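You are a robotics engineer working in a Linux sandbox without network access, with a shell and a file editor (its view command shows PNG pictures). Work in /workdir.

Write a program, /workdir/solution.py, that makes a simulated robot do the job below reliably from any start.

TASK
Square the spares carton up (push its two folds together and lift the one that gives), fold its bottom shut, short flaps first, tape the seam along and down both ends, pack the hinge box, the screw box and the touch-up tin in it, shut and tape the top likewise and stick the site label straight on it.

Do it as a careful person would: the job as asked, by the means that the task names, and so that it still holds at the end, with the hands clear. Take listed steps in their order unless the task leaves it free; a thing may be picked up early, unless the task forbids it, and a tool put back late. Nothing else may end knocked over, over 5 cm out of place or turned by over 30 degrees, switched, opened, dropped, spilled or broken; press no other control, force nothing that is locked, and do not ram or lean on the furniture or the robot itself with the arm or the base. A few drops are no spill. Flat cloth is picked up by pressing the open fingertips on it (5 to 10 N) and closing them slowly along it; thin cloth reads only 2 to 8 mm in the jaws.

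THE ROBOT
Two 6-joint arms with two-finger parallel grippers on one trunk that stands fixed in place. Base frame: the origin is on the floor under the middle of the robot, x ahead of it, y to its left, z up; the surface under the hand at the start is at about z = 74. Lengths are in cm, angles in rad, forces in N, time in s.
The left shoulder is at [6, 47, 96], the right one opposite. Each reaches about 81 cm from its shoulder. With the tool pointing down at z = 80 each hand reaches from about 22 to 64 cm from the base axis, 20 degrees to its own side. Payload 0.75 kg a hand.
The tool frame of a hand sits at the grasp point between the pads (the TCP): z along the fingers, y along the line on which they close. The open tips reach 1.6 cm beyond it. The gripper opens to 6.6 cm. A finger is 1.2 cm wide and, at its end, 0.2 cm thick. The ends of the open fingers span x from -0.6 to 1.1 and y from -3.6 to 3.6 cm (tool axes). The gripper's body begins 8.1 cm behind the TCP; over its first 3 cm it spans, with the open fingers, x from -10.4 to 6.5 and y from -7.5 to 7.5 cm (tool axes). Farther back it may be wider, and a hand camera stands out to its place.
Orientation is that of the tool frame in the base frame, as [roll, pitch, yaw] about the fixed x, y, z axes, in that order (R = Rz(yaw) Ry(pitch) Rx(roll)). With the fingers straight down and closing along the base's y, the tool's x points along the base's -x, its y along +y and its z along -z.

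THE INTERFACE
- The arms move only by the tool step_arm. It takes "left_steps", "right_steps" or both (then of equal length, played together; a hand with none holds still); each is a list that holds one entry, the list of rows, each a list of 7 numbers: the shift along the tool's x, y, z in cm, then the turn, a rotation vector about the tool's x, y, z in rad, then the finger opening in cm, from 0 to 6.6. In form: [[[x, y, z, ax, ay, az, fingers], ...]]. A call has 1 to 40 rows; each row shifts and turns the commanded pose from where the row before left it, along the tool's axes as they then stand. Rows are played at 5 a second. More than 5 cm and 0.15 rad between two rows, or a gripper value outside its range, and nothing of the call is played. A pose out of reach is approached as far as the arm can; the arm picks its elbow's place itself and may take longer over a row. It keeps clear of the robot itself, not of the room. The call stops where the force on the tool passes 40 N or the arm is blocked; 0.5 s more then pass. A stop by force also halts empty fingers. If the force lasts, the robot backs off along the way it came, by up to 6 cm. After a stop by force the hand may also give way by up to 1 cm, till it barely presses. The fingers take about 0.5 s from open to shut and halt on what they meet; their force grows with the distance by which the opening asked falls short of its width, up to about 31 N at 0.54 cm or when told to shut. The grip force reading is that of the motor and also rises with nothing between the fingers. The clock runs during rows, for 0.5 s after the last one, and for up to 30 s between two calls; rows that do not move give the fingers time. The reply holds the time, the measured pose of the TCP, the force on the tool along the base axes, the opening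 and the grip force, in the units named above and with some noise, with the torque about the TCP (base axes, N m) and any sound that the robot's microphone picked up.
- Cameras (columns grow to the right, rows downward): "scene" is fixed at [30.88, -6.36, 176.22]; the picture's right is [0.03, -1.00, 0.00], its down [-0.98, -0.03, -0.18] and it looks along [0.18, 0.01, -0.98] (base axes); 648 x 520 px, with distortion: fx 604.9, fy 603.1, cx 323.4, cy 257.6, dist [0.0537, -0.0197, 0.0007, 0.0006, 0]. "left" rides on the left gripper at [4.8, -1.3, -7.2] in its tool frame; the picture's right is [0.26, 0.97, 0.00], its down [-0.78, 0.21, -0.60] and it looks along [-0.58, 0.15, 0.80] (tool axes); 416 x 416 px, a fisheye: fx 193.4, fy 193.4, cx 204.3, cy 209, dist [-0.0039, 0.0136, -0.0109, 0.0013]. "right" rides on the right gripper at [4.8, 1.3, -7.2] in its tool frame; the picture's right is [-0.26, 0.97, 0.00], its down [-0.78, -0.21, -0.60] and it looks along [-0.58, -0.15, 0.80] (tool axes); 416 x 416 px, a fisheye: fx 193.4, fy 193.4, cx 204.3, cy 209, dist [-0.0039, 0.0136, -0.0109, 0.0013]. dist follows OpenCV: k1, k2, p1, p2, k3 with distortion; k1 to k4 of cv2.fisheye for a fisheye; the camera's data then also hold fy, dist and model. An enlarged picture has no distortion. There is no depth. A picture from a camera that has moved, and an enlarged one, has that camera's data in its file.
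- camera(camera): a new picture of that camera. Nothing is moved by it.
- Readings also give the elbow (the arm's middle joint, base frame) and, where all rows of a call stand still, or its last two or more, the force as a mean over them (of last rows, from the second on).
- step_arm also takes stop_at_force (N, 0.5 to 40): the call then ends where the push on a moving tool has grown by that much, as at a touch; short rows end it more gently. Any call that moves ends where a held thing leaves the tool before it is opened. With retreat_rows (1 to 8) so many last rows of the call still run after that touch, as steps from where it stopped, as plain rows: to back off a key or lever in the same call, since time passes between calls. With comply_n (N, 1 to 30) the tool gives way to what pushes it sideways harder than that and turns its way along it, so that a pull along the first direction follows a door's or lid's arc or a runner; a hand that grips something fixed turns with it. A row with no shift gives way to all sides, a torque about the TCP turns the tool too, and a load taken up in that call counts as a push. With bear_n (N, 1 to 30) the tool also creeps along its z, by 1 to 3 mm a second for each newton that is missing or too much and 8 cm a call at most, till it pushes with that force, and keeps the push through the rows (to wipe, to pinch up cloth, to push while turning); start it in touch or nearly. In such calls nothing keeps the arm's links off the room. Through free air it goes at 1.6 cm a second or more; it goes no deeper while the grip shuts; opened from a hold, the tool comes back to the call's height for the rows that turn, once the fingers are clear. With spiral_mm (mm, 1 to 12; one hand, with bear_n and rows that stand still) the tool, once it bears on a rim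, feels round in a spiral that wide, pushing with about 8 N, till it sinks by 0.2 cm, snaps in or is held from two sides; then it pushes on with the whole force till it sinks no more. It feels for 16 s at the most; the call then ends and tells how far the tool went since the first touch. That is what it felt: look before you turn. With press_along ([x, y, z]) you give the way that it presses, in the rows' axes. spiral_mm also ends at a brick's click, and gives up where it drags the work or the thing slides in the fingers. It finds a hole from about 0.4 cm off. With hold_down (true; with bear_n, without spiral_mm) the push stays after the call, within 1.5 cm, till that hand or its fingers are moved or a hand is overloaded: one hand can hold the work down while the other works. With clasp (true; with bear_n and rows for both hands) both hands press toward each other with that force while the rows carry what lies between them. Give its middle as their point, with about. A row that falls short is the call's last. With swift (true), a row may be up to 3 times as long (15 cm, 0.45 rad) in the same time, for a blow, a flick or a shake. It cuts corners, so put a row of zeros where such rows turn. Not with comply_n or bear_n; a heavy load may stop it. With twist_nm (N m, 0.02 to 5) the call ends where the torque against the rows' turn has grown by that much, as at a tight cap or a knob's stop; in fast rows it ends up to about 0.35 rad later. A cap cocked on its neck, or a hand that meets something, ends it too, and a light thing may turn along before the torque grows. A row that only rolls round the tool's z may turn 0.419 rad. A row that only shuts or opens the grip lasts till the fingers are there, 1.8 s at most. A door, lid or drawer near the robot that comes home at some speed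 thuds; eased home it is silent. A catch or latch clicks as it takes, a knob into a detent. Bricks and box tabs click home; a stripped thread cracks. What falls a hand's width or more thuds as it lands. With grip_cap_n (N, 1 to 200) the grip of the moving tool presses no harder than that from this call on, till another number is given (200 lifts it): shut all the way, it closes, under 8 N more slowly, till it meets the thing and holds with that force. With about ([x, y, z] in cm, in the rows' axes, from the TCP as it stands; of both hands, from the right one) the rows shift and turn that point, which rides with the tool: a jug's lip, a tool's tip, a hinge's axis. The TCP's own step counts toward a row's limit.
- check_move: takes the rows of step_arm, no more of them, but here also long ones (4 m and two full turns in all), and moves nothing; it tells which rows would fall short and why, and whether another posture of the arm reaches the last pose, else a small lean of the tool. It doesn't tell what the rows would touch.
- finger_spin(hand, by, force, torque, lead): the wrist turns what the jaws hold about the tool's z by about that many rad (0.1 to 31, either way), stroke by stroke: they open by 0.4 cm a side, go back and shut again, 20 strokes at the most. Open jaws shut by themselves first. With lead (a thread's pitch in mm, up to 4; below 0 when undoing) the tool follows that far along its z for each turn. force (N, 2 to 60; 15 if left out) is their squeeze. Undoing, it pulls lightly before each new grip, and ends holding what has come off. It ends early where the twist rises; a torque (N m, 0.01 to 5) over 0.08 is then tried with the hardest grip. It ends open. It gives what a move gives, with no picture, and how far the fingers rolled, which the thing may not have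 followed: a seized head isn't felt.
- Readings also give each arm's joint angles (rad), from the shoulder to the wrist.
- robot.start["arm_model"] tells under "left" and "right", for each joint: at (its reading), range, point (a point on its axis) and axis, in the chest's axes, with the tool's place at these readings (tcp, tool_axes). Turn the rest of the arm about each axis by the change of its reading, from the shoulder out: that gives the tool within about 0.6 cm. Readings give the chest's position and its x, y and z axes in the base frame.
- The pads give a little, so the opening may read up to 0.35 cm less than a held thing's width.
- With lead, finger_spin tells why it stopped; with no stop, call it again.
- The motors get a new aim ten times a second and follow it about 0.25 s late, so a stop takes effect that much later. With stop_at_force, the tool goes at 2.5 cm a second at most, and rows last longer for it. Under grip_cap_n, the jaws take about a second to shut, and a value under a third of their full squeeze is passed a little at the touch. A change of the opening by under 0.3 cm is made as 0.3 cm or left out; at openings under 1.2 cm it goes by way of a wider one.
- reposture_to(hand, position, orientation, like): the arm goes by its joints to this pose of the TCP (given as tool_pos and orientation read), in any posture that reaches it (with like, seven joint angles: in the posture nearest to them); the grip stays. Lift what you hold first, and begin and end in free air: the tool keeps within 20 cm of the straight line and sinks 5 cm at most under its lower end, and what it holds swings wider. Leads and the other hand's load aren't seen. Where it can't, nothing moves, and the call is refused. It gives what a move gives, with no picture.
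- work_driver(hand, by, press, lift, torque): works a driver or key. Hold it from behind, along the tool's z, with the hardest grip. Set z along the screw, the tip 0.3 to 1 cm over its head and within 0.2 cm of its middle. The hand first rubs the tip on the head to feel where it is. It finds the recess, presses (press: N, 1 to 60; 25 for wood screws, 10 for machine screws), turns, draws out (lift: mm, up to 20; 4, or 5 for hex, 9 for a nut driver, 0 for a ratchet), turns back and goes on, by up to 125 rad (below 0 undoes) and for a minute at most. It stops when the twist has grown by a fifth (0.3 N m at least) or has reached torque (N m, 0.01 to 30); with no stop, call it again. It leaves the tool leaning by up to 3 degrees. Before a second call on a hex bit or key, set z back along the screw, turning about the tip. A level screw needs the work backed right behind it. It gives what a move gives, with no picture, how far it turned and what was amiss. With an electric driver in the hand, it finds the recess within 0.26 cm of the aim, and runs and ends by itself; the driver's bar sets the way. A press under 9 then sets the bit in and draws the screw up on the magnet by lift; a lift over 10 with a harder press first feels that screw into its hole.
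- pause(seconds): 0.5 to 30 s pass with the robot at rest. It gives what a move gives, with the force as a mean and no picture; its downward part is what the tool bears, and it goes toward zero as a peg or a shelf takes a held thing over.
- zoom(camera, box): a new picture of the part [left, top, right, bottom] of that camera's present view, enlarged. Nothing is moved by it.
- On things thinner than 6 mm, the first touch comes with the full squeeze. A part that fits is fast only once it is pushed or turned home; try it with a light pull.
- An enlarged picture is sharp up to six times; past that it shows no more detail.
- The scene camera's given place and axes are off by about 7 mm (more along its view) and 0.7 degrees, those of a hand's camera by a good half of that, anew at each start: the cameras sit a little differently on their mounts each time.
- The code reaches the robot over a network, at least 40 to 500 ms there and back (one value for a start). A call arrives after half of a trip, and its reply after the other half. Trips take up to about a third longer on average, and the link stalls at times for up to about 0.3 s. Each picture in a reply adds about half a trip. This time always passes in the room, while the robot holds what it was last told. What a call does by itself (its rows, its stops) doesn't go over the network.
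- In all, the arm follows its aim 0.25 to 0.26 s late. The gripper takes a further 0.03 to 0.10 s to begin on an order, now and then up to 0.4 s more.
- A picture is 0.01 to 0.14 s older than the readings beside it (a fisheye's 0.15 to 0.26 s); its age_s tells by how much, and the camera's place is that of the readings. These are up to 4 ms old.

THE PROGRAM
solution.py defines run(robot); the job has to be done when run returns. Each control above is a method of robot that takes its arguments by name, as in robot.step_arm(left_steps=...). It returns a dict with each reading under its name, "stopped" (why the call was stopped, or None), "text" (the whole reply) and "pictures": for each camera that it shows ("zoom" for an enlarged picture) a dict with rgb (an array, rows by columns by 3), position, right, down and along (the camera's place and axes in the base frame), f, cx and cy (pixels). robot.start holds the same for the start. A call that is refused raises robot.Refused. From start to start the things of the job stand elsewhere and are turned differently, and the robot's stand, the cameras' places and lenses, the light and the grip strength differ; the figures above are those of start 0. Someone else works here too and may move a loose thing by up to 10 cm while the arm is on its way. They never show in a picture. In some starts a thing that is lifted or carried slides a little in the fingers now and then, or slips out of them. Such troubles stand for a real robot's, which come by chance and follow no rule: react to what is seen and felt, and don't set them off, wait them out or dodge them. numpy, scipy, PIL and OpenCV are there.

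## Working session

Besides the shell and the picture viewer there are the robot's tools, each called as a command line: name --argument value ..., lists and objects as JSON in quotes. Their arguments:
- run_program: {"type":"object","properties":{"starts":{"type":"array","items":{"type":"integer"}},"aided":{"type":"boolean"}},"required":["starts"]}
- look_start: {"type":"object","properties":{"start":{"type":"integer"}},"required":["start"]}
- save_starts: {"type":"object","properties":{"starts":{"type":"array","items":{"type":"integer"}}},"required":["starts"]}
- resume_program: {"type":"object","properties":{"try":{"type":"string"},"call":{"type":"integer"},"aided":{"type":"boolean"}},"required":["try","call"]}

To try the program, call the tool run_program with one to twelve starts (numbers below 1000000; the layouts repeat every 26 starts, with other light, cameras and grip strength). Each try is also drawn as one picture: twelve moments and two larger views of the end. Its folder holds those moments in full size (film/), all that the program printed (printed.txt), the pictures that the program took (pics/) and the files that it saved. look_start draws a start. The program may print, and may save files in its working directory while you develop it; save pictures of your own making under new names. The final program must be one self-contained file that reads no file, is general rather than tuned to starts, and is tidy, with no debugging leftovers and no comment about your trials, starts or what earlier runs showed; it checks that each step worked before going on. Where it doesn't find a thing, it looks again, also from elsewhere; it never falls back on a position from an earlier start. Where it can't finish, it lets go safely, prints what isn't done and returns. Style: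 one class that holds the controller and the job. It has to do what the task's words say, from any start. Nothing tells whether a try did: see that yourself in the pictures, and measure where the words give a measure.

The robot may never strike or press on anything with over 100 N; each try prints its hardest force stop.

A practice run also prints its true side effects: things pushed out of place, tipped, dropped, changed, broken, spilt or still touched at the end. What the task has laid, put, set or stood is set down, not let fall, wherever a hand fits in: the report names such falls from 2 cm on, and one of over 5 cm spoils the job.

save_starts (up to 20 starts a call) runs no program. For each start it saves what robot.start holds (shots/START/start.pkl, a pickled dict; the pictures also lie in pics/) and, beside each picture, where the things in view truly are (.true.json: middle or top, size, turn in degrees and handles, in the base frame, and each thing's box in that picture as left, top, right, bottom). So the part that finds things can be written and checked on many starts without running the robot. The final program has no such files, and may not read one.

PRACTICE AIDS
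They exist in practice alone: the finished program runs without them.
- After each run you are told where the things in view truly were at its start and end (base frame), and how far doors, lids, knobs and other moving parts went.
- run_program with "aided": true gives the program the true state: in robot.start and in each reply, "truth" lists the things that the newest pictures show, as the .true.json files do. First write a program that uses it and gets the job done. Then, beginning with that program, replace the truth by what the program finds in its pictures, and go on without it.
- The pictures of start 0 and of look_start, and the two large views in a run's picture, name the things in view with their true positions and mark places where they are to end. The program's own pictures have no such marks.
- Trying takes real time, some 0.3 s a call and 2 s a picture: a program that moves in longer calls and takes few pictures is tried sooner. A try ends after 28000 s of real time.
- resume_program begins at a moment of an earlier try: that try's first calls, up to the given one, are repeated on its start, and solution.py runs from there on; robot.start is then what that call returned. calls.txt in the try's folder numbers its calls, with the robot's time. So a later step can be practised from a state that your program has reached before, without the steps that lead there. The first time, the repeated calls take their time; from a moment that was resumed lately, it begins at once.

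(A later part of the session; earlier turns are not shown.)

```bash
cd /workdir; ./sum.sh 130; cd src; cat 10_geom.py 20_shapes.py
```

```text
=== 130_start234158 34 lines, #### 5 fold_shorts t=293 cpu=5 mem=142
"""Makes up, packs, tapes and labels the spares carton with two arms.

Lengths are in cm, forces in N; joint angles are in rad, all other angles in degrees.
"""
import contextlib
import functools
import itertools
import math
import re

import cv2
import numpy as np
from scipy.optimize import least_squares
from scipy.spatial.transform import Rotation

# ---------------------------------------------------------------- poses

X, Y, Z = np.eye(3)
TABLE = 74.0


def sin(angle):
    return math.sin(math.radians(angle))


def cos(angle):
    return math.cos(math.radians(angle))


def wrap(angle, period=360):
    return (angle + period / 2) % period - period / 2


def norm(v):
    return np.linalg.norm(v, axis=-1)


def unit(v):
    return np.asarray(v, float) / norm(v)


def Rx(angle):
    c, s = cos(angle), sin(angle)
    return np.array([[1.0, 0, 0], [0, c, -s], [0, s, c]])


def Ry(angle):
    c, s = cos(angle), sin(angle)
    return np.array([[c, 0, s], [0, 1.0, 0], [-s, 0, c]])


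def Rz(angle):
    c, s = cos(angle), sin(angle)
    return np.array([[c, -s, 0], [s, c, 0], [0, 0, 1.0]])


def rotvec(R):
    return Rotation.from_matrix(R).as_rotvec()


def rotation(vector):
    return cv2.Rodrigues(np.asarray(vector, float))[0]


def axes(z, x):
    """The rotation with this z axis whose x axis is nearest to x."""
    z = unit(z)
    y = unit(np.cross(z, x))
    return np.column_stack([np.cross(y, z), y, z])


def pose(position=(0, 0, 0), R=np.eye(3)):
    T = np.eye(4)
    T[:3, :3], T[:3, 3] = R, position
    return T


def offset(error):
    """The small move that a shift and a rotation vector make."""
    return pose(error[:3], rotation(error[3:]))


def placed(spot, z=TABLE):
    """The frame of a spot (x, y, yaw) at a height."""
    return pose([spot[0], spot[1], z], Rz(spot[2]))


def change(spot, other):
    """How far two spots differ, a turn of five degrees counting as a centimetre."""
    return norm([spot[0] - other[0], spot[1] - other[1], wrap(spot[2] - other[2]) / 5])


def inv(T):
    return pose(-T[:3, :3].T @ T[:3, 3], T[:3, :3].T)


def app(T, points):
    return np.asarray(points, float) @ T[:3, :3].T + T[:3, 3]


def shifted(T, step):
    return pose(T[:3, 3] + step, T[:3, :3])


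def back(T, distance):
    return shifted(T, -distance * T[:3, 2])


def blend(A, B, t):
    R = A[:3, :3] @ rotation(rotvec(A[:3, :3].T @ B[:3, :3]) * t)
    return pose(A[:3, 3] + t * (B[:3, 3] - A[:3, 3]), R)


def apart(A, B):
    """Distance and turn (rad) between two poses."""
    turn = math.acos(min(1, max(-1, ((A[:3, :3] * B[:3, :3]).sum() - 1) / 2)))
    return float(norm(B[:3, 3] - A[:3, 3])), turn


def tip_at(point, R, tip=(0, 0, 1.6)):
    """The tool pose that brings a point of the hand, the fingertips by default, to this place."""
    return pose(np.asarray(point, float) - R @ np.array(tip, float), R)


DOWN = axes(-Z, -X)

# ---------------------------------------------------------------- the arms

HANDS = ('left', 'right')
SIDE = {'left': 1, 'right': -1}
OTHER = {'left': 'right', 'right': 'left'}
UPPER_ARM, FOREARM, HAND, CRANK = 30.59, 30.0, 20.0, 0.1974
LIMITS = np.array([[-3.05, 3.05], [-1.815, 1.2217], [0.035, 3.106], [-3.054, 3.054], [-1.8326, 2.199], [-3.054, 3.054]])
STIFFNESS = np.array([72.0, 320.0, 260.0, 75.0, 100.0, 12.0])  # N m per rad
TRAIL_UP = np.array([3, 8, 7, 5, 5, 6]) / 1000  # how far friction holds each joint back
TRAIL_DOWN = np.array([3, 6, 10, 5, 5, 6]) / 1000
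SWEEP = np.array([50, 45, 35, 15, 20, 8.0])  # how far each joint moves the hand, per rad


def shoulder(hand):
    return np.array([6.0, 47.0 * SIDE[hand], 96.0])


def footing(hand, error):
    """What an arm's being set a little off on its stand does to its poses."""
    return pose(shoulder(hand)) @ offset(error[6:12]) @ pose(-shoulder(hand))


def links(hand, q):
    """Tool pose, elbow and wrist at these joint angles."""
    a = np.degrees(q)
    R = Rz(-SIDE[hand] * a[0])
    elbow = shoulder(hand) + R @ Ry(a[1] + math.degrees(CRANK))[:, 2] * UPPER_ARM
    R = R @ Ry(a[1] + a[2])
    wrist = elbow + R[:, 2] * FOREARM
    R = R @ Rz(-SIDE[hand] * a[3]) @ Ry(a[4]) @ Rz(-SIDE[hand] * a[5])
    return pose(wrist + R[:, 2] * HAND, R), elbow, wrist


def fk(hand, q):
    return links(hand, q)[0]


def ik(hand, T, flipped=False):
    """Joint angles with the wrist bent down or flipped over, and the reach that the arm has to spare."""
    m, s = -SIDE[hand], -1 if flipped else 1
    w = T[:3, 3] - T[:3, 2] * HAND - shoulder(hand)
    spare = UPPER_ARM + FOREARM - math.sqrt(w @ w)
    d = min(max(UPPER_ARM + FOREARM - spare, 1), UPPER_ARM + FOREARM - 1e-6)
    head, lean = math.atan2(w[1], w[0]), math.atan2(math.hypot(w[0], w[1]), w[2])
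    upper = lean - math.acos((UPPER_ARM ** 2 + d * d - FOREARM ** 2) / (2 * UPPER_ARM * d)) - CRANK
    fore = lean + math.acos((FOREARM ** 2 + d * d - UPPER_ARM ** 2) / (2 * FOREARM * d))
    W = (Rz(math.degrees(head)) @ Ry(math.degrees(fore))).T @ T[:3, :3]
    return np.array([m * head, upper, fore - upper, m * math.atan2(s * W[1, 2], s * W[0, 2]),
                     s * math.acos(max(-1, min(1, W[2, 2]))), m * math.atan2(s * W[2, 1], -s * W[2, 0])]), spare


def ik_near(hand, T, near):
    q, spare = ik(hand, T, near[4] < 0)
    return near + wrap(q - near, 2 * math.pi), spare


def give(hand, q, force, point):
    """How far the joints yield when this point of the hand exerts this force (both in tool axes)."""
    if not force.any():
        return np.zeros(6)
    T = fk(hand, q)
    lever = np.array([app(fk(hand, q + d), point) - app(T, point) for d in np.eye(6) * 1e-4]) * 100
    return lever @ (T[:3, :3] @ force) / STIFFNESS


def strength(hand, q, weight):
    """How much farther out the shoulder could still lift the arm with this weight."""
    T, _, wrist = links(hand, q)
    return 67.5 - 2.7 * weight - (0.63, 0.37) @ norm((np.array([wrist, T[:3, 3]]) - shoulder(hand))[:, :2])


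def finger_balls(jaw):
    """The fingers as balls (x, y, z, radius) in the tool frame."""
    finger = np.array([(0.2, 0.1, 1.1, 0.6), (0.1, 0.3, 0.2, 0.85), (-0.2, 0.5, -1.0, 1.25), (-0.6, 0.8, -2.7, 1.7), (-1.1, 1.8, -5.6, 2.7)])
    finger[:, 1] += jaw / 2
    return np.vstack([finger, finger * [1, -1, 1, 1]])


def hand_balls(hand, jaw):
    eye = -1.3 * SIDE[hand]
    rail = [(0, y, -9.5, 1.7) for y in (-5.8, -3, 0, 3, 5.8)]
    body = [(-7.4, 0, -11.9, 3.7), (-4, 0, -12.5, 2.2), (4.8, eye, -8.2, 1.8), (3.2, eye, -10.5, 2.0), (0, 0, -13, 3.7), (0, 0, -17, 3.7)]
    return np.vstack([finger_balls(jaw), rail, body])


def carried(T, balls):
    return np.column_stack([app(T, balls[:, :3]), balls[:, 3]])


def block(T, size):
    """An obstacle, which is a list of boxes: one of this size about the frame T."""
    return [(inv(T), np.asarray(size, float) / 2)]


def gaps(balls, obstacle):
    d = np.array([np.abs(app(T, balls[:, :3])) - half for T, half in obstacle])
    return (norm(np.maximum(d, 0)) + np.minimum(d.max(axis=2), 0)).min(axis=0) - balls[:, 3]


def gap(balls, obstacle):
    return float(gaps(balls, obstacle).min())


def gap_between(a, b):
    return float((norm(a[:, None, :3] - b[None, :, :3]) - a[:, None, 3] - b[None, :, 3]).min())


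STAND = {'table': block(pose([60, 0, 64]), [200, 200, 20]), 'plate': block(pose([0, 0, 80.75]), [39, 140, 6.5]),
         'mast': block(pose([-14, 0, 110]), [12, 16, 120]),
         'shoulders': [box for hand in HANDS for box in block(pose(shoulder(hand) - 4 * Z), [16, 16, 21])]}
HAND_BALLS = len(hand_balls('left', 0))
FIXED = ('plate', 'label', 'leaflet', 'gun')  # what the work has to keep clear of
NO_LOAD = {'balls': np.zeros((0, 4)), 'point': np.array([0, 0, 1.6]), 'weight': 0.0, 'middle': np.zeros(3), 'dip': 1.1}
REST = np.array([0.2, -0.45, 1.85, 0.0, 1.55, 0.0])

# ---------------------------------------------------------------- the things

GOODS = {'hinge box': (11.5, 5.2, 3.6), 'screw box': (7.2, 4.8, 3.8), 'tin': (5.1, 5.1, 4.0)}
RIM = {'inverted': 92.8, 'upright': 84.4}  # height of the upper long flaps' creases
LABEL_HEIGHT = 81.5
HANDLE = np.array([-3.45, -1.75, 2.3])  # where the gun is held


def part(colour, middle, size, rounded=False):
    return colour, pose(middle), np.array(size) / 2, rounded


def moved(T, parts):
    return [(colour, T @ frame, half, rounded) for colour, frame, half, rounded in parts]


def wall(rim, i, corner=90):
    """A wall's frame at the rim: x along it, y inward, z up. In the rim's frame, x along the seam, the walls stand at +x, -x, +y, -y."""
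    across = cos(corner) * X + sin(corner) * Y
    middle, along = [(12 * X, across), (-12 * X, -across), (8.5 * across, -X), (-8.5 * across, X)][i]
    inward = np.array([-along[1], along[0], 0])
    return rim @ pose(middle - 0.2 * inward, np.column_stack([along, inward, Z]))


def flap(rim, i, angle, corner=90):
    """The frame of a wall's upper flap, z from the crease to the tip; it is shut at 90."""
    return wall(rim, i, corner) @ pose(-0.4 * Z * (i < 2), Rx(-angle))


def tube(corner, upper=(0, 0, 0, 0), lower=0):
    parts = []
    for i in range(4):
        length, crease = (17, 4.7) if i < 2 else (24, 5.1)
        middle = wall(pose(-5.1 * Z), i, corner)
        parts += moved(middle, [part('card', (0, 0, 0), (length, 0.4, 2 * crease))])
        for end, angle in ((1, upper[i]), (-1, lower)):
            splayed = i > 1 and angle == 0 and min(upper) > 89
            parts += moved(middle @ pose(end * crease * Z, Rx(-end * angle)),
                           [part('any' if splayed else 'card', (0, 0, 4.3 * end), (length - 0.6, 0.4, 8.6))])
    return parts


def hull(rim, top, bottom, corner=90):
    """Points all over the carton's walls between two heights from the rim."""
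    sheet = grid(np.linspace(-1, 1, 13), np.linspace(bottom, top, 13), 0).reshape(-1, 3)[:, [0, 2, 1]]
    return np.vstack([app(wall(rim, i, corner), sheet * [8.7 if i < 2 else 12.2, 1, 1]) for i in range(4)])


def footprint(spot):
    """The part of the standing carton that has to be over the table."""
    return app(placed(spot), [(x, y, 0) for x in (-7.5, 7.5) for y in (-4.5, 4.5)])


def lying(spot):
    """The bottom's rim as the carton lies on a long wall; the spot is that wall's, yaw along the tube, then the corner angle."""
    return placed(spot) @ pose([-5.1, -8.5 * cos(spot[3]), 0.4 + 8.5 * sin(spot[3])], np.column_stack([Y, -Z, -X]))


def slipped(slip):
    """The gun's frame after it has slid along and across its handle and swung between the pads."""
    return pose(HANDLE + [slip[0], 0, slip[1]], Ry(slip[2])) @ pose(-HANDLE)


def printed(colour, size, band):
    """A box with a coloured band (middle, size) on its white lid."""
    return [part('any', (0, 0, size[2] / 2), size), part('white', (0, 0, size[2]), (*size[:2], 0.02)),
            part(colour, (*band[0], size[2]), (*band[1], 0.04))]


SHAPES = {
    'flat': [part('face', (0, -17, 1.35), (10.1, 24, 0.02)), part('face', (0, -16.85, 1.35), (27.3, 23.7, 0.02))]
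    + moved(pose([0, -5, 1.35], Rx(-2)), [part('face', (0, 8.5, 0), (9.4, 17, 0.02)), part('face', (0, 8.3, 0), (26.55, 16.6, 0.02))]),
    'hinge box': printed('blue', GOODS['hinge box'], ((0, 1.89), (11.45, 1.42))),
    'screw box': printed('red', GOODS['screw box'], ((2.59, 0), (2.03, 4.8))),
    'tin': [part('green', (0, 0, 4), (3.53, 3.53, 0.02), True)],
    'gun': [part('red', (3.65, 0.9, 5.5), (7.56, 7.56, 0.02), True), part('orange', (3.65, 0.9, 5.3), (11, 11, 0.02), True),
            part('red', (-8.7, -1.75, 2.8), (12.9, 2.05, 3.2))],
    'leaflet': [part('paper', (1, 0, 0.3), (2, 42, 0.02)), part('any', (7, 0, 0.3), (10, 50, 0.02))],
    'label': [part('pale', (0, 0, 7.5), (11.5, 7.7, 0.02)), part('dark', (2.6, 0, 3.7), (11.8, 12, 7.4))],
    'hanging label': moved(pose((RIM['upright'] - TABLE + 7.8) * Z, Ry(35)), [part('plain', (5.7, 0, 0), (11.4, 7.6, 0.02))]),
    'stuck label': [part('plain', (5.7, 0, RIM['upright'] - TABLE), (11.4, 7.6, 0.02))],
}
BULK = {'gun': [((-8.5, -1.75, 0), (13.6, 2.4, 9.6)), ((11, -3.5, 0), (9, 6, 11.6)),
                *(((3.65, 0.9, 0), (*size, 11.6)) for size in ((11, 5), (8.6, 8.6), (5, 11)))],
        'leaflet': [((13, 0, -9.5), (34, 42, 20))],
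        'label': [((2.6, 0, 0), (11.8, 12, 15)), ((0, 0, 0), (11.5, 7.7, 15))], 'tin': [((0, 0, 2), (4.8, 4.8, 4))]}


def shape(name, spot):
    """A thing's parts: colour, frame, half sizes and whether it is a disc."""
    if name == 'lying':
        return moved(lying(spot), tube(spot[3]))
    if name == 'slip':
        return moved(slipped(spot), SHAPES['gun'])
    if name in RIM:
        return moved(placed(spot, RIM[name]), tube(spot[3], spot[4:], 90 * (name == 'upright')))
    return moved(placed(spot), SHAPES[name])


def bulk(name, spot):
    """The room that a thing takes up, as an obstacle."""
    frame = placed(spot)
    if name in BULK:
        lean = pose(R=Ry(-60 * (name == 'leaflet')))
        return [box for middle, size in BULK[name] for box in block(frame @ lean @ pose(middle), size)]
    signs = np.array(list(itertools.product((-1, 1), repeat=3)))
    corners = np.vstack([app(inv(frame) @ p[1], signs * p[2]) for p in shape(name, spot)])
    low, high = corners.min(axis=0) * [1, 1, 0], corners.max(axis=0)
    return block(frame @ pose((low + high) / 2), high - low)


CARTON = ('flat', 'lying', 'inverted', 'upright')
SEARCH = {'flat': ((44, -13, 0), 22), 'label': ((57, 14, 0), 22), 'leaflet': ((68, -20, 0), 18), 'gun': ((49, -55, 0), 20),
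          **dict.fromkeys(GOODS, ((44, 18, 0), 30))}  # the part of the bench in which each thing is first looked for
TURNS = {'flat': range(-48, 49, 4), 'label': range(-60, 61, 6), 'leaflet': range(-20, 21, 2), 'gun': range(-180, 180, 6),
         'hinge box': range(0, 360, 10), 'screw box': range(0, 360, 12), 'tin': [0]}
```

```bash
cd /workdir/src; sed -n 1,244p 25_scripts.py
```

```text
# ---------------------------------------------------------------- the moves
#
# A script is a list of steps. A step holds the arguments of Packer.move. With 'free' its hand finds its own way
# to the pose; 'passes' gives points that the work passes through, give or take its 'sway', 'rests' those on which it comes to stand.
# 'settle' names hands that are then in free air, 'feel' those on the table, 'holding' those with card in their jaws;
# 'rolls' is the way in which the gun lays tape, 'load' what the hand carries from this step on.

REMARKS = ('passes', 'sway', 'rests', 'holding', 'rolls', 'settle', 'feel', 'load')
BLADE = np.array([0, -3.3, 1.6])  # the end of a pad of the open hand
ROLLER = np.array([14.1, -5.2, 3.1])
GUN_BALLS = np.array([(3.65, 0.9, 2.9, 6), (10.5, -2.5, 2.9, 2.9), (14.1, -5.2, 1.5, 1.4), (14.1, -5.2, 4.7, 1.4), (-13.5, -1.75, 2.8, 1.9)])
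LABEL_LOAD = dict(NO_LOAD, balls=np.array([(x, -0.27 * z, z, 1.8) for z in (5, 10) for x in (-2.5, 2.5, 2 + z / 2)]))
LABEL_START = np.array([4.1, -4.2, 0])  # over which point of the lid the label's near edge hangs at first
ROLLS = (72, -72, 62, -62, 50, -50)  # how far the gun may be rolled before it is lifted
TWISTS = (0, 5, -5, 10, -10, 15, -15)  # and how far it may be turned on the table
DRAGS = [({'left': (left, 9.5, 0.9), 'right': (right, -17, 1.3)}, lean) for lean in (15, 28, 40) for right in (6, -2) for left in (-11, -6, 0)]
LEANS = ((0, 0), (30, 0), (0, 20), (0, -20), (30, 25), (30, -25))  # of the hand that slides the gun: along its handle and across
NEAR_GUN = ('plate', 'carton', 'leaflet')
DEEPEST = {'inverted': 135, 'upright': 127}  # how far the short flaps can be bent in
RESTING = {state: 0.56 * (angle - 9.5) for state, angle in DEEPEST.items()}  # and where they spring back to
TAILS = {'inverted': 5.2, 'upright': 4.0}  # how far down the near end the tape gun's roller goes
FLATTEST = {'inverted': 6, 'upright': 24}  # the gun's least slope there, with the hand over the robot's plate
NEAR = {'inverted': (8, 0), 'upright': (0, 12)}  # the further slope and the tilt that are planned for
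TAPING = {'heel': (0, -4, -8, -12), 'near': list(itertools.product(range(0, 28, 3), (0, 12))),
          'far': sorted(itertools.product(range(115, 166, 5), (0, 4, 8)), key=lambda style: 2 * style[1] - style[0])}
PLACES = {'hinge box': (-7, -20), 'screw box': (6.7, 19), 'tin': (0.3, 0)}  # where along the seam each is packed, and the hand's roll there
DRIFT = {'inverted': np.array([0.3, -1, 3.5]), 'upright': np.zeros(3)}  # how the carton gives way while its long flaps are folded
PINCH = 38  # how steeply the hands come at the flaps of the lying carton
SPLAY = 18  # how far the long top flaps are bent outward; one that leans in would lock the short ones
PITCH = 26  # the lean at which the hand's cameras fit between the long flaps
FLAP_OF = {'left': 0, 'right': 1}  # the short flap next to each hand while the seam runs across


def both(make, *values):
    """The poses of both hands for each of the values."""
    return {hand: [make(hand, value) for value in values] for hand in HANDS}


def unloaded(*hands):
    return {hand: np.zeros(3) for hand in hands}


def opened(width, hands=HANDS):
    return {hand: width for hand in hands}


def pinching(frame, along, out, lean, side=1):
    """The hand with a flap between its pads, leaning along the crease."""
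    return frame @ pose([along, 0, out], axes(-Z * cos(lean) - X * sin(lean), side * X))


def nudging(rim, i, angle, along=0, lean=45, swing=0, out=6.3):
    """The hand with its fingertips on the outside of a flap; as that turns, they roll from one corner on to the other."""
    R = wall(rim, i)[:3, :3] @ Rz(swing) @ axes(Y * sin(lean) - Z * cos(lean), -Y)
    corner = 0.6 * np.clip((angle + lean - 90) / 20, -1, 1)
    return tip_at(app(flap(rim, i, angle), [along + corner * sin(swing), -0.2, out - corner * cos(swing)]), R, (corner, 0, 1.6))


def at_fold(spot, hand, across, up, lean, corner=-0.6):
    """The hand beside the lying carton, leaning away from it, with a corner of its fingertips at this place."""
    inward = -SIDE[hand] * Y
    return placed(spot) @ tip_at([-1.5, across, up], axes(inward * sin(lean) - Z * cos(lean), inward), (corner, 0, 1.6))


def leaning(hand, point, lean):
    """The hand with its fingertips on a point, leaning towards its shoulder."""
    away = unit((point - shoulder(hand)) * [1, 1, 0])
    return tip_at(point, axes(away * sin(lean) - Z * cos(lean), -away), (0.6, 0, 1.6))


def flat_points(spot):
    return hull(lying([*spot[:3], 2]), 8.6, -18.8, 2)


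def dragging(start, end, places, lean=15):
    """Presses on these places of the flat carton and draws it along; it takes both hands to turn it. Leaning, the left one reaches farther."""
    def point(hand, spot):
        return app(placed(spot), places[hand])

    def pressing(hand, spot, up=0):
        return leaning(hand, point(hand, spot) + up * Z, lean if hand == 'left' else 10)
    way = np.linspace(start, end, 4)
    pull = {hand: 3 * np.tanh((point(hand, end) - point(hand, start)) / 6) for hand in places}
    return [*({hand: pressing(hand, start, 5), 'jaws': {hand: 0}, 'free': True} for hand in places),
            dict({hand: [pressing(hand, start)] * 2 for hand in places}, push=dict.fromkeys(places, [0 * Z, -12 * Z]), speed=6),
            dict({hand: [pressing(hand, spot) for spot in way[1:]] for hand in places}, push={hand: pull[hand] - 12 * Z for hand in places}, speed=6,
                 passes=np.vstack([flat_points(spot) for spot in way[1:]]), rests=np.array([point(hand, spot) - 4 * X for hand in places for spot in way])),
            dict({hand: [pressing(hand, end, up) for up in (0, 5)] for hand in places}, push=unloaded(*places))]


def blade(spot, across, up, lean=18):
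    """The right hand with the end of one pad at this place by the lying carton's right fold; its other finger is over the carton."""
    return placed(spot) @ tip_at([-1.5, across, up], axes(Y * sin(lean) - Z * cos(lean), -X), BLADE)


def arc(spot, angle, radius=16.8):
    """That pad at the right fold, as the wall under it stands at this angle. On a steep wall it lies outside, and the other finger on top."""
    steep = ramp(angle, 45, 78)
    _, across, up = Rx(-angle) @ [0, steep * np.interp(angle, (78, 135), (0.35, 1.05)) - radius, -0.4 * steep]
    return blade(spot, across - 12, up + 0.4, np.interp(angle, (10, 45, 78), (18, 20, 8.7)))


def swinging(spot, angles, forces=(5,), brace=(0, 0), **more):
    """Swings the right fold through these angles, bearing along its wall with these forces; the left hand pushes against that and down."""
    R = Rz(spot[2])
    pushes = [R @ Rx(-angle) @ (0, force, 2.5) for angle, force in zip(angles, itertools.cycle(forces))]
    return dict(right=[arc(spot, angle) for angle in angles], push={'right': pushes, 'left': -R @ (0, *brace)}, speed=6) | more


def squeezing(spot, height):
    """Feels for the table and pushes the flat carton's folds together, each at the height of its crease; that of the right one is given."""
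    def hands(hand, up):
        return at_fold(spot, hand, 13.6, up, 20) if hand == 'left' else blade(spot, -30.7, up)
    across = Rz(spot[2])[:, 1]
    return [dict(left=hands('left', 6), jaws={'left': 4}, free=True), dict(right=hands('right', 6), jaws={'right': 6.6}, free=True),
            dict(both(hands, 1), speed=8, settle=HANDS),
            dict(both(hands, 0), push=dict.fromkeys(HANDS, -12 * Z), speed=3, wait=1, feel=HANDS),
            dict(right=blade(spot, -29.8, height + 0.9), push=unloaded('right'), speed=4),
            dict(right=blade(spot, -29.6, height + 0.2), speed=3, settle=['right']),
            dict(right=[blade(spot, -29.5, height), blade(spot, -28.5, height)], speed=2, steady=True, passes=flat_points(spot)),
            dict(push={'left': -12 * Z - 9 * across, 'right': 16 * across}, wait=1)]


def levering(spot):
    """Lifts the right fold while it is still pushed."""
    return [swinging(spot, (9, 16, 25, 35), (15, 12, 8, 5), (7, 12), speed=3)]


def lowering(spot):
    """Lays the lifted fold down again."""
    return [swinging(spot, (24, 13, 4), brace=(3, 8)),
            dict(push=unloaded(*HANDS)),
            dict(left=[at_fold(spot, 'left', 14.5, up, 20) for up in (1, 7)], right=[blade(spot, -31, up) for up in (2, 7)])]


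def propping(spot):
    """Takes hold of a carton that has sunk back halfway."""
    return [dict(left=at_fold(spot, 'left', 14.5, 6, 20), jaws={'left': 4}, free=True), dict(right=arc(spot, spot[3], 21), jaws={'right': 6.6}, free=True),
            dict(left=at_fold(spot, 'left', 13.4, 0, 20), right=arc(spot, spot[3], 18), speed=5, settle=['right']),
            swinging(spot, [spot[3] - 1.5], (9,), (6, 8), speed=3)]


def beside(spot, aside):
    return np.r_[app(placed(spot), -aside * Y)[:2], spot[2:]]


def raising(start, aside):
    """Swings the right fold up and far beyond square, as the card springs back; to have room for that, the carton is pushed aside meanwhile."""
    spot = beside(start, aside)
    return [swinging(start, [max(45, start[3])], brace=(5, 0), left=at_fold(start, 'left', 13.4, 0.1, 20)),
            swinging(spot, [56], brace=(7, 0), left=at_fold(spot, 'left', 13.1, 0, 40)),
            swinging(spot, (66, 78, 90), (5, 6, 10), (3, 8)),
            swinging(spot, [90], [10]),
            dict(left=[at_fold(spot, 'left', 15, 1, 40), at_fold(spot, 'left', 30, 19, 30)]),
            swinging(spot, (100, 110, 120, 128, 136), (10, 8, 6, 5, 4), passes=hull(lying([*spot[:3], 135]), 8.6, -18.8, 135)),
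            swinging(spot, (126, 115, 104, 92, 82), [3]),
            dict(right=[arc(spot, 80, 17.5), arc(spot, 74, 24)], push=unloaded('right'), speed=8)]


def shoving(start, end):
    """Pushes the lying carton across with the spread fingers of one hand."""
    hand = 'right' if end[1] > start[1] else 'left'

    def against(spot, away=0):
        return at_fold(spot, hand, -14.3 - away, 7.5, 50, 0.6) if hand == 'right' else at_fold(spot, hand, 11.7 + away, 3, 40, 0.6)
    return [{hand: against(start, 3), 'jaws': {hand: 6}, 'free': True}, {hand: [against(start), against(end), against(end, 3)], 'speed': 7}]


def standing_up(spot, turn, end, lean=PINCH):
    """Pinches the short bottom flaps of the lying carton and stands it on its top flaps; turn is where it turns (x, y, lift)."""
    def hands(hand, rim, angle, out=6, lean=lean):
        return pinching(flap(rim, FLAP_OF[hand], angle, 93), 2.5 * SIDE[hand], out, -lean * SIDE[hand], SIDE[hand])

    def first(hand, away):
        place = app(flap(lying(spot), FLAP_OF[hand], 0, spot[3]), [2.5 * SIDE[hand], 0, 6])
        return back(pose(place, hands(hand, square, 0)[:3, :3]), away) @ pose(R=Ry(2.5 * away))

    def turned(angle):
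        x, y, yaw = np.array([turn[0], turn[1], end[2] - 90]) + max(0, 1 - angle / 45) * (middle - [turn[0], turn[1], end[2] - 90])
        height = TABLE + 2 + 13.7 * sin(angle) + 8.9 * cos(angle) + turn[2] * sin(angle)
        return pose([x, y, height], Rz(yaw) @ Ry(angle)) @ pose(-5.1 * X, np.column_stack([Y, -Z, -X]))

    middle = np.r_[app(lying(spot), -5.1 * Z)[:2], spot[2]]
    square, down = lying([*middle, 90]), placed(end, RIM['inverted'] + 0.1)
    way = [turned(angle) for angle in range(10, 90, 10)] + [blend(turned(90), shifted(down, 1.2 * Z), t) for t in np.linspace(0, 1, 4)]
    swept = np.vstack([hull(rim, 8.6, -18.8, corner) for rim in way for corner in (77, 90)])
    return [dict(left=first('left', 6), jaws={'left': 3.5}, free=True), dict(right=first('right', 6), jaws={'right': 3.5}, free=True),
            dict(both(first, 0), speed=6),
            dict(jaws=opened(0), wait=3, grip_cap_n=200, holding=HANDS),
            dict(both(lambda hand, rim: hands(hand, rim, -10), turned(0)), speed=5),
            dict(both(lambda hand, rim: hands(hand, rim, -20), *way), speed=10, passes=swept, sway=np.linspace(0, 6, len(swept)).clip(max=2)),
            dict(both(lambda hand, angle: hands(hand, down, angle), -20, -5), speed=4, rests=footprint(end)),
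            dict(jaws=opened(4), wait=3),
            dict(both(lambda hand, out: hands(hand, down, -5, out, 22), 11.5))]


def gripping(spot):
    """What the hands have to do to stand the carton up from this spot, wherever it is to be turned."""
    steps = standing_up(np.r_[spot[:3], 76], (37, spot[1] / 2, 0), (38, spot[1] / 2, 90))
    return [*steps[:5], {hand: steps[5][hand][:4] for hand in HANDS}]


def squaring(spot, aside):
    """All that is done to the carton where it lies, and a centimetre's play for the left hand, which works at full stretch."""
    aside = max(0, aside)
    return [dict(left=at_fold(spot, 'left', 12.6, -0.5, 20), free=True), *squeezing(spot, 1), *levering(spot),
            *raising(np.r_[spot, 35], aside), *shoving(beside(spot, aside + 0.01), spot), *gripping(spot)]


def creasing(state, spot):
    """Bends both short flaps in so far that they stay nearly shut; it takes the pads' grip to keep the tube from shearing."""
    def hands(hand, angle):
        side, pitch = SIDE[hand], np.interp(angle, (70, 115), (0, 19))
        R = wall(rim, FLAP_OF[hand], spot[3])[:3, :3] @ Rx(np.interp(angle, (0, 90), (12, 20)))
        return tip_at(app(flap(rim, FLAP_OF[hand], angle, spot[3]), [-0.074 * side * pitch, -0.2, 6.8]),
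                      R @ axes(-side * X * sin(pitch) - Z * cos(pitch), side * X), (0, 2 * side, 1.6))

    def bending(angles):
        return {hand: [flap(rim, FLAP_OF[hand], angle)[:3, 1] * np.interp(angle, (first, 20, 135), (0, 3, 8)) for angle in angles] for hand in HANDS}
    rim, first = placed(spot, RIM[state]), min(5, *np.r_[spot, 0, 0][4:6]) - 13
    down, up = np.linspace(first, DEEPEST[state], 11), np.linspace(DEEPEST[state] - 15, 50, 5)
    return [dict(left=back(hands('left', first), 6), jaws={'left': 4}, free=True), dict(right=back(hands('right', first), 6), jaws={'right': 4}, free=True),
            dict(both(hands, *down), push=bending(down), speed=10),
            dict(both(hands, *up), push=bending([70, 20, first]), speed=10),
            dict(both(lambda hand, away: back(hands(hand, 50), away), 7))]


def carrying(state, start, end, splay=0, lean=35):
    """Moves the carton by its upright long flaps, which are first bent outward by the splay. Leaning more, the left hand reaches farther."""
    def hands(hand, spot, up=0.0, away=0, angle=0):
        return back(pinching(flap(placed(spot, RIM[state] + up), 2 + (hand == 'left'), angle), 4, 6.5, lean if hand == 'left' else 10), away)
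    way, bottom = np.linspace(start[:3], end[:3], 5), TABLE - RIM[state]
    return [dict(left=hands('left', start, 0, 6), jaws={'left': 4}, free=True), dict(right=hands('right', start, 0, 6), jaws={'right': 4}, free=True),
            dict(both(hands, start), speed=8),
            dict(jaws=opened(0), wait=3, grip_cap_n=200, holding=HANDS),
            dict(both(lambda hand, angle: hands(hand, start, angle=angle), -splay, 0), speed=8),
            dict(both(lambda hand, spot: hands(hand, spot, 1.2), *way), speed=10,
                 passes=np.vstack([hull(placed(spot, RIM[state]), 8.6, bottom) for spot in way[1:]])),
            dict(both(lambda hand, spot: hands(hand, spot, 0.1), end), speed=4, rests=footprint(end)),
            dict(jaws=opened(3.5), wait=3),
            dict(both(lambda hand, away: hands(hand, end, 0, away), 6))]
```

```bash
cd /workdir/src; sleep 560; cat /tmp/mc1 /tmp/mc2 | cut -c1-400; ls /tmp/mc | sort -n | tail -1
```

```text
86 L8 tight lever:1876 r3gun#9=-0.3 | tight stand_up:1939 l2plate#18=-0.8 r2plate#18=-1.0 r4plate#17=0.0 | TROUBLE the work is out of reach [('stand_up', 1939), ('approach', 1655)] | FAILED repeatedly
90 L12 TROUBLE the goods are still in the way [('make_room', 1774)] | FAILED repeatedly
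106 L2 TROUBLE the gun has swung too far in the jaws [('tape', 2098), ('tape_script', 2499), ('tape_script', 2068)]
112 L8 tight lever:1876 l2label#9=-0.5 l3label#9=-0.5 | tight transform:1910 l0label#9=-0.5 | tight stand_up:1939 r2plate#18=-0.9 r4plate#17=-0.3 | TROUBLE the work is out of reach [('stand_up', 1939), ('approach', 1655)] | FAILED repeatedly
114 L10 tight stand_up:1939 r2plate#18=-0.1 | TROUBLE the gun has swung too far in the jaws [('tape', 2098), ('tape_script', 2499), ('tape_script', 2068)]
57 L5 tight fold_longs:1971 l7reach=0.2 | TROUBLE the work is out of reach [('shut', 2110), ('fold_longs', 1971)] | tight fold_longs:1971 l7reach=0.4 | FAILED repeatedly
75 L23 TROUBLE the goods are still in the way [('make_room', 1774)] | FAILED repeatedly
97 L19 tight lever:1876 l2label#9=-0.9 l3label#9=-0.9 r2gun#9=-0.3 r3gun#9=-0.8 | tight transform:1910 l0label#9=-0.8 | tight stand_up:1939 l2plate#18=-0.6 | TROUBLE the work is out of reach [('stand_up', 1939), ('approach', 1655)] | FAILED repeatedly
111 L7 tight stand_up:1939 r2plate#18=-0.7 r4plate#17=0.0 | TROUBLE the work is out of reach [('stand_up', 1939), ('approach', 1655)] | FAILED repeatedly
127 L23 TROUBLE the left hand cannot reach [42. -6. 75.] [('square_up', 1904), ('transform', 1910), ('rows', 1169), ('posture', 1155)] | FAILED repeatedly
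153 L23 TROUBLE the right hand cannot reach [ 33. -33.  80.] [('stand_up', 1939), ('transform', 1910), ('rows', 1169), ('posture', 1155)] | FAILED repeatedly
175 L19 tight bring_flat:1863 c3label=-2.1 | tight bring_flat:1863 c3label=-0.4 | tight lever:1876 r3gun#9=-0.1 | tight stand_up:1939 l2plate#18=-0.5 | TROUBLE the work is out of reach [('stand_up', 1939), ('approach', 1655)] | FAILED repeatedly
182
```

```bash
cd /workdir/src; for i in $(seq 56); do pgrep -f "mc.py" >/dev/null || break; sleep 10; done; cat /tmp/mc.out | cut -c1-400; ls /tmp/mc | sort -n | tail -1
```

```text
25 L25 the goods are still in the way [make_room, 1774] | FAILED repeatedly
258
```

```bash
cd /workdir/src; sleep 15; cat /tmp/mc.out | grep FAILED | cut -c1-260; sed -n 1,136p 50_seeing.py >/dev/null; cat 55_finding.py
```

```text
25 L25 the goods are still in the way [make_room, 1774] | FAILED repeatedly

    # ------------------------------------------------------------ finding the things

    def note(self, name, spot):
        self.spots[name] = np.array(spot, float)
        self.obstacles['carton' if name in CARTON else name] = bulk(name, spot)
        if name in CARTON:
            self.state = name

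    def seek(self, name, spot, views, reach=12, search=False):
        """Looks for a thing at a spot, then within reach (cm) of there; gives how well it fits, and where."""
        def fitted(guess):
            spots, shares = self.fit(views, {name: guess}, (2, 1.2, 0.7, 0.4, 0.3))
            return shares[name], spots[name]
        result = (0, None) if search else fitted(spot)
        if result[0] > 0.8:
            return result
        return max(result, fitted(self.match(views, name, spot, reach, TURNS.get(name, range(-24, 25, 6)))[1]), key=lambda pair: pair[0])

    def find(self, name, views, reach=12, search=False):
        share, spot = self.seek(name, self.spots[name], views, reach, search)
        found = share > (0.4 if self.errors['scene'].any() else 0.2)
        if found:
            self.note(name, spot)
        return found

    def identify(self):
        """Finds the carton, and with that in which of its possible states it is."""
        views, guesses = self.looks(self.state), [(state, self.spots[state]) for state in self.possible or [self.state]]
        guesses += [(state, np.r_[spot[:3], corner]) for state, spot in guesses if state == 'lying' for corner in (20, 45)]
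        share, spot, state = max(((*self.seek(*guess, views), guess[0]) for guess in guesses), key=lambda fit: fit[0])
        if self.possible == tuple(RIM):
            shut = self.shows('lit card', app(placed(spot, RIM['inverted']), [(x, y, 0) for x in range(-9, 10) for y in (-5, 0, 5)])) > 0.85
            state = 'inverted' if shut else 'upright'
            share, spot = self.seek(state, np.r_[spot[:3], self.spots[state][3:]], views)
        if share > 0.5:
            self.note(state, spot)
        else:
            self.locate(state)
        self.possible = ()
        return state

    def withdraw(self, *hands):
        for hand in hands or HANDS:
            if np.abs(self.q[hand] - self.rest[hand]).max() > 0.1:
                self.travel(hand, self.rest[hand], speed=25)

    def resting(self, hand, camera):
        """A posture to wait in, in which the arm hides little of the bench from a camera at this place."""
        bench = grid(np.arange(26, 60, 2), np.arange(-34, 20, 2), TABLE + 8)
        postures = [REST + [turn, lean, -lean, 0, 0, 0] for lean in (0, -0.3) for turn in (0, -0.4, -0.8, 0.3)]
        return min(postures, key=lambda q: hidden(camera, bench, self.balls(hand, q) + [0, 0, 0, 1.5]).mean() + 0.03 * norm(q - REST))

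    def above(self, hand, place):
        """The pose from which a hand's camera looks down on a place, past its fingers."""
        way = (place - shoulder(hand)) * [1, 1, 0]
        wrist = shoulder(hand) + np.clip(norm(way) - 4, 24, 45) * unit(way) + 33 * Z
        return back(pose(wrist, axes(place - wrist, -way)), -HAND)

    def locate(self, name, guess=None, reach=12):
        """Finds a thing from where the hands are or, failing that, with a hand's camera from over it and from either side."""
        if guess is not None:
            self.note(name, guess)
        if self.find(name, self.looks(name), reach):
            return self.spots[name]
        hand = 'left' if self.spots[name][1] > -5 and not self.push['left'].any() or self.load['right']['weight'] else 'right'
        self.withdraw(hand)
        views = [self.look('scene')]
        for step in (0 * X, 10 * X - 15 * Y, 10 * X + 15 * Y):
            self.travel(hand, self.above(hand, placed(self.spots[name])[:3, 3] + step))
            views.append(self.look(hand))
            if self.find(name, views, 2 * reach):
                return self.spots[name]
        raise RuntimeError(f'the {name} {"carton " * (name in CARTON)}is not to be seen')

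    def shows(self, colour, points):
        """The share of this colour at those of the points that the latest views can see; 0.5 if they see none."""
        maps, weights = self.overhead(self.latest, np.array([points]), [colour])
        return np.average(maps[colour], weights=weights.sum(axis=0)) if weights.max() > 1 else 0.5

    def confirm(self, colour, points, complaint):
        if self.shows(colour, points) < 0.35:
            raise RuntimeError(complaint)

    def approach(self, name, script, camera=None):
        """Plays a script's first, free steps, following the thing if it has been moved meanwhile; gives the script as it then stands.

        If a hand's camera is named, the hand closes in by one more step, and the script is aimed by that camera alone.
        """
        for _ in range(4):
            before, steps = self.spots[name], script()
            hands = [hand for step in steps[:2] for hand in HANDS if step.get('free') and hand in step]
            self.play(steps, 0, len(hands) + bool(camera))
            if self.find(name, [self.look(camera)] if camera else self.looks(name)) and change(self.spots[name], before) < 1.5:
                self.note(name, self.spots[name] if camera else before)
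                return script()
            self.withdraw(*hands)
            if change(self.locate(name, before), before) < 1:
                self.play(script(), 0, len(hands))
                return script()
        raise RuntimeError('the work does not keep still')

    def sights(self, hand, target):
        """Postures, as unlike as can be, from which a hand's camera sees the target."""
        found, random = [], np.random.default_rng(0)
        heading, other = math.degrees(math.atan2(*(target - shoulder(hand))[1::-1])), self.balls(OTHER[hand], self.q[OTHER[hand]])
        for _ in range(600):
            wrist = shoulder(hand) + Rz(heading + random.uniform(-35, 35)) @ [random.uniform(28, 56), 0, random.uniform(4, 30)]
            R = axes(target - wrist, -Rz(heading)[:, 0]) @ Rz(random.uniform(-100, 100)) @ Ry(random.uniform(-5, 30)) @ Rx(random.uniform(-25, 25))
            q, spare = ik(hand, pose(wrist + HAND * R[:, 2], R))
            if spare > 2 and self.room(hand, q) > 0.3 and q[4] > 0.4:
                balls = self.balls(hand, q)
                if min(gap(balls, obstacle) for obstacle in self.obstacles.values()) > 3 and gap_between(balls, other) > 5:
                    found.append(q)
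        chosen = [self.q[hand]]
        for _ in range(9):
            chosen.append(max(found, key=lambda q: norm((q - np.array(chosen)) * [2, 2, 2, 1, 1.5, 0.7]).min()))
        for i in range(1, 9):
            chosen[i:] = sorted(chosen[i:], key=lambda q: np.abs(q - chosen[i - 1]).max())
        return chosen[1:]

    def survey(self):
        """Looks at the bench from many sides, to find all things and how far the joints and cameras are off."""
        self.obstacles['unknown'] = block(pose([60, 0, 78]), [200, 200, 12]) + block(pose([80, -15, 90]), [40, 80, 26])
        self.spots = {name: np.array(middle, float) for name, (middle, _) in SEARCH.items()}
        camera = np.array(self.robot.start['pictures']['scene']['position'])
        self.obstacles['camera'] = block(pose(camera), [8, 8, 8])
        self.rest = {hand: self.resting(hand, camera) for hand in HANDS}
        self.withdraw()
        views = [self.look('scene')]
        if not self.find('flat', views, SEARCH['flat'][1], True):
            self.locate('flat')
        first = self.spots['flat']
        for hand in HANDS:
            for q in self.sights(hand, app(placed(first), [0, -8.5, 1])):
                self.travel(hand, q, speed=25)
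                views.append(self.look(hand))
            for x, y in ((42, 22), (50, 32)) if hand == 'left' else ((48, -52),):
                self.travel(hand, pose([x, y, 100], DOWN @ Ry(10)), speed=25)
                views.append(self.look(hand))
            self.withdraw(hand)
        if norm((self.locate('flat') - first) * [1, 1, 0.3]) > 1.2:
            raise RuntimeError('the carton was moved during the survey')
        spots, shares = self.fit(views, {'flat': first}, (5, 4, 3, 2, 1.2, 0.7, 0.4), calibrate=True)
        if shares['flat'] < 0.3:
            raise RuntimeError('the views do not agree')
        self.note('flat', spots['flat'])
        for name in ('label', 'gun', *GOODS):
            if not self.find(name, views, SEARCH[name][1], True):
                self.locate(name, reach=SEARCH[name][1])
        things = {name: self.spots[name] for name in ('flat', 'label', 'gun', *GOODS)}
        for name, spot in self.fit(views, things, (0.7, 0.4, 0.3), calibrate=True)[0].items():
            self.note(name, spot)
        self.note('leaflet', self.match(views, 'leaflet', self.spots['leaflet'], SEARCH['leaflet'][1], TURNS['leaflet'])[1])
        front = self.table_edge(views, grid(np.arange(39, 19, -0.25), np.arange(-60, 30, 0.5), TABLE), 0.09)[0]
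        left = self.table_edge(views, grid(np.arange(front + 2, 72, 0.5), np.arange(24, 50, 0.25), TABLE).swapaxes(0, 1), 0.2)[1]
        self.edges = (front, left)
        del self.obstacles['unknown']
```

```bash
cd /workdir/src; sleep 20; pgrep -f mc.py; cat /tmp/mc.out | grep FAILED | cut -c1-260
```

```text
14053
25 L25 the goods are still in the way [make_room, 1774] | FAILED repeatedly
```

```bash
cd /workdir/src; for i in $(seq 50); do pgrep -f "python3.13 mc.py" >/dev/null || break; sleep 5; done; sleep 1; cat /tmp/mc.out | grep FAILED | cut -c1-260
```

```text
57 L5 fold_longs l7reach=0.2 | the work is out of reach [shut, 2110, fold_longs, 1971] | fold_longs l7reach=0.4 | FAILED repeatedly
75 L23 the goods are still in the way [make_room, 1774] | FAILED repeatedly
86 L8 lever r3gun#9=-0.3 | stand_up l2plate#18=-0.8 r2plate#18=-1.0 r4plate#17=0.0 | the work is out of reach [stand_up, 1939, approach, 1655] | FAILED repeatedly
90 L12 the goods are still in the way [make_room, 1774] | FAILED repeatedly
97 L19 lever l2label#9=-0.9 l3label#9=-0.9 r2gun#9=-0.3 r3gun#9=-0.8 | transform l0label#9=-0.8 | stand_up l2plate#18=-0.6 | the work is out of reach [stand_up, 1939, approach, 1655] | FAILED repeatedly
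111 L7 stand_up r2plate#18=-0.7 r4plate#17=0.0 | the work is out of reach [stand_up, 1939, approach, 1655] | FAILED repeatedly
112 L8 lever l2label#9=-0.5 l3label#9=-0.5 | transform l0label#9=-0.5 | stand_up r2plate#18=-0.9 r4plate#17=-0.3 | the work is out of reach [stand_up, 1939, approach, 1655] | FAILED repeatedly
127 L23 the left hand cannot reach [42. -6. 75.] [square_up, 1904, transform, 1910, rows, 1169, posture, 1155] | FAILED repeatedly
153 L23 the right hand cannot reach [ 33. -33. 80.] [stand_up, 1939, transform, 1910, rows, 1169, posture, 1155] | FAILED repeatedly
175 L19 bring_flat c3label=-2.1 | bring_flat c3label=-0.4 | lever r3gun#9=-0.1 | stand_up l2plate#18=-0.5 | the work is out of reach [stand_up, 1939, approach, 1655] | FAILED repeatedly
194 L12 stand_up l2j2=0.1 r2j6=0.2 r4j6=-0.7 | the work is out of reach [stand_up, 1939, approach, 1655] | FAILED repeatedly
201 L19 stand_up l2j2=-1.4 r5j4=-10.4 r6j5=0.1 c5plate=0.0 c5label=-2.9 | the work is out of reach [stand_up, 1939, approach, 1655] | FAILED repeatedly
205 L23 stand_up l2j2=-0.4 l2plate#18=-0.3 r2j6=0.3 r4j6=0.5 | the work is out of reach [stand_up, 1939, approach, 1655] | FAILED repeatedly
227 L19 stand_up l2plate#18=-0.9 l4plate#17=-0.2 | the work is out of reach [stand_up, 1939, approach, 1655] | FAILED repeatedly
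246 L12 fold_longs l7reach=0.6 | the work is out of reach [shut, 2110, fold_longs, 1971] | fold_longs l7reach=0.3 | FAILED repeatedly
250 L16 stand_up l2plate#18=-0.4 | the work is out of reach [stand_up, 1939, approach, 1655] | FAILED repeatedly
```

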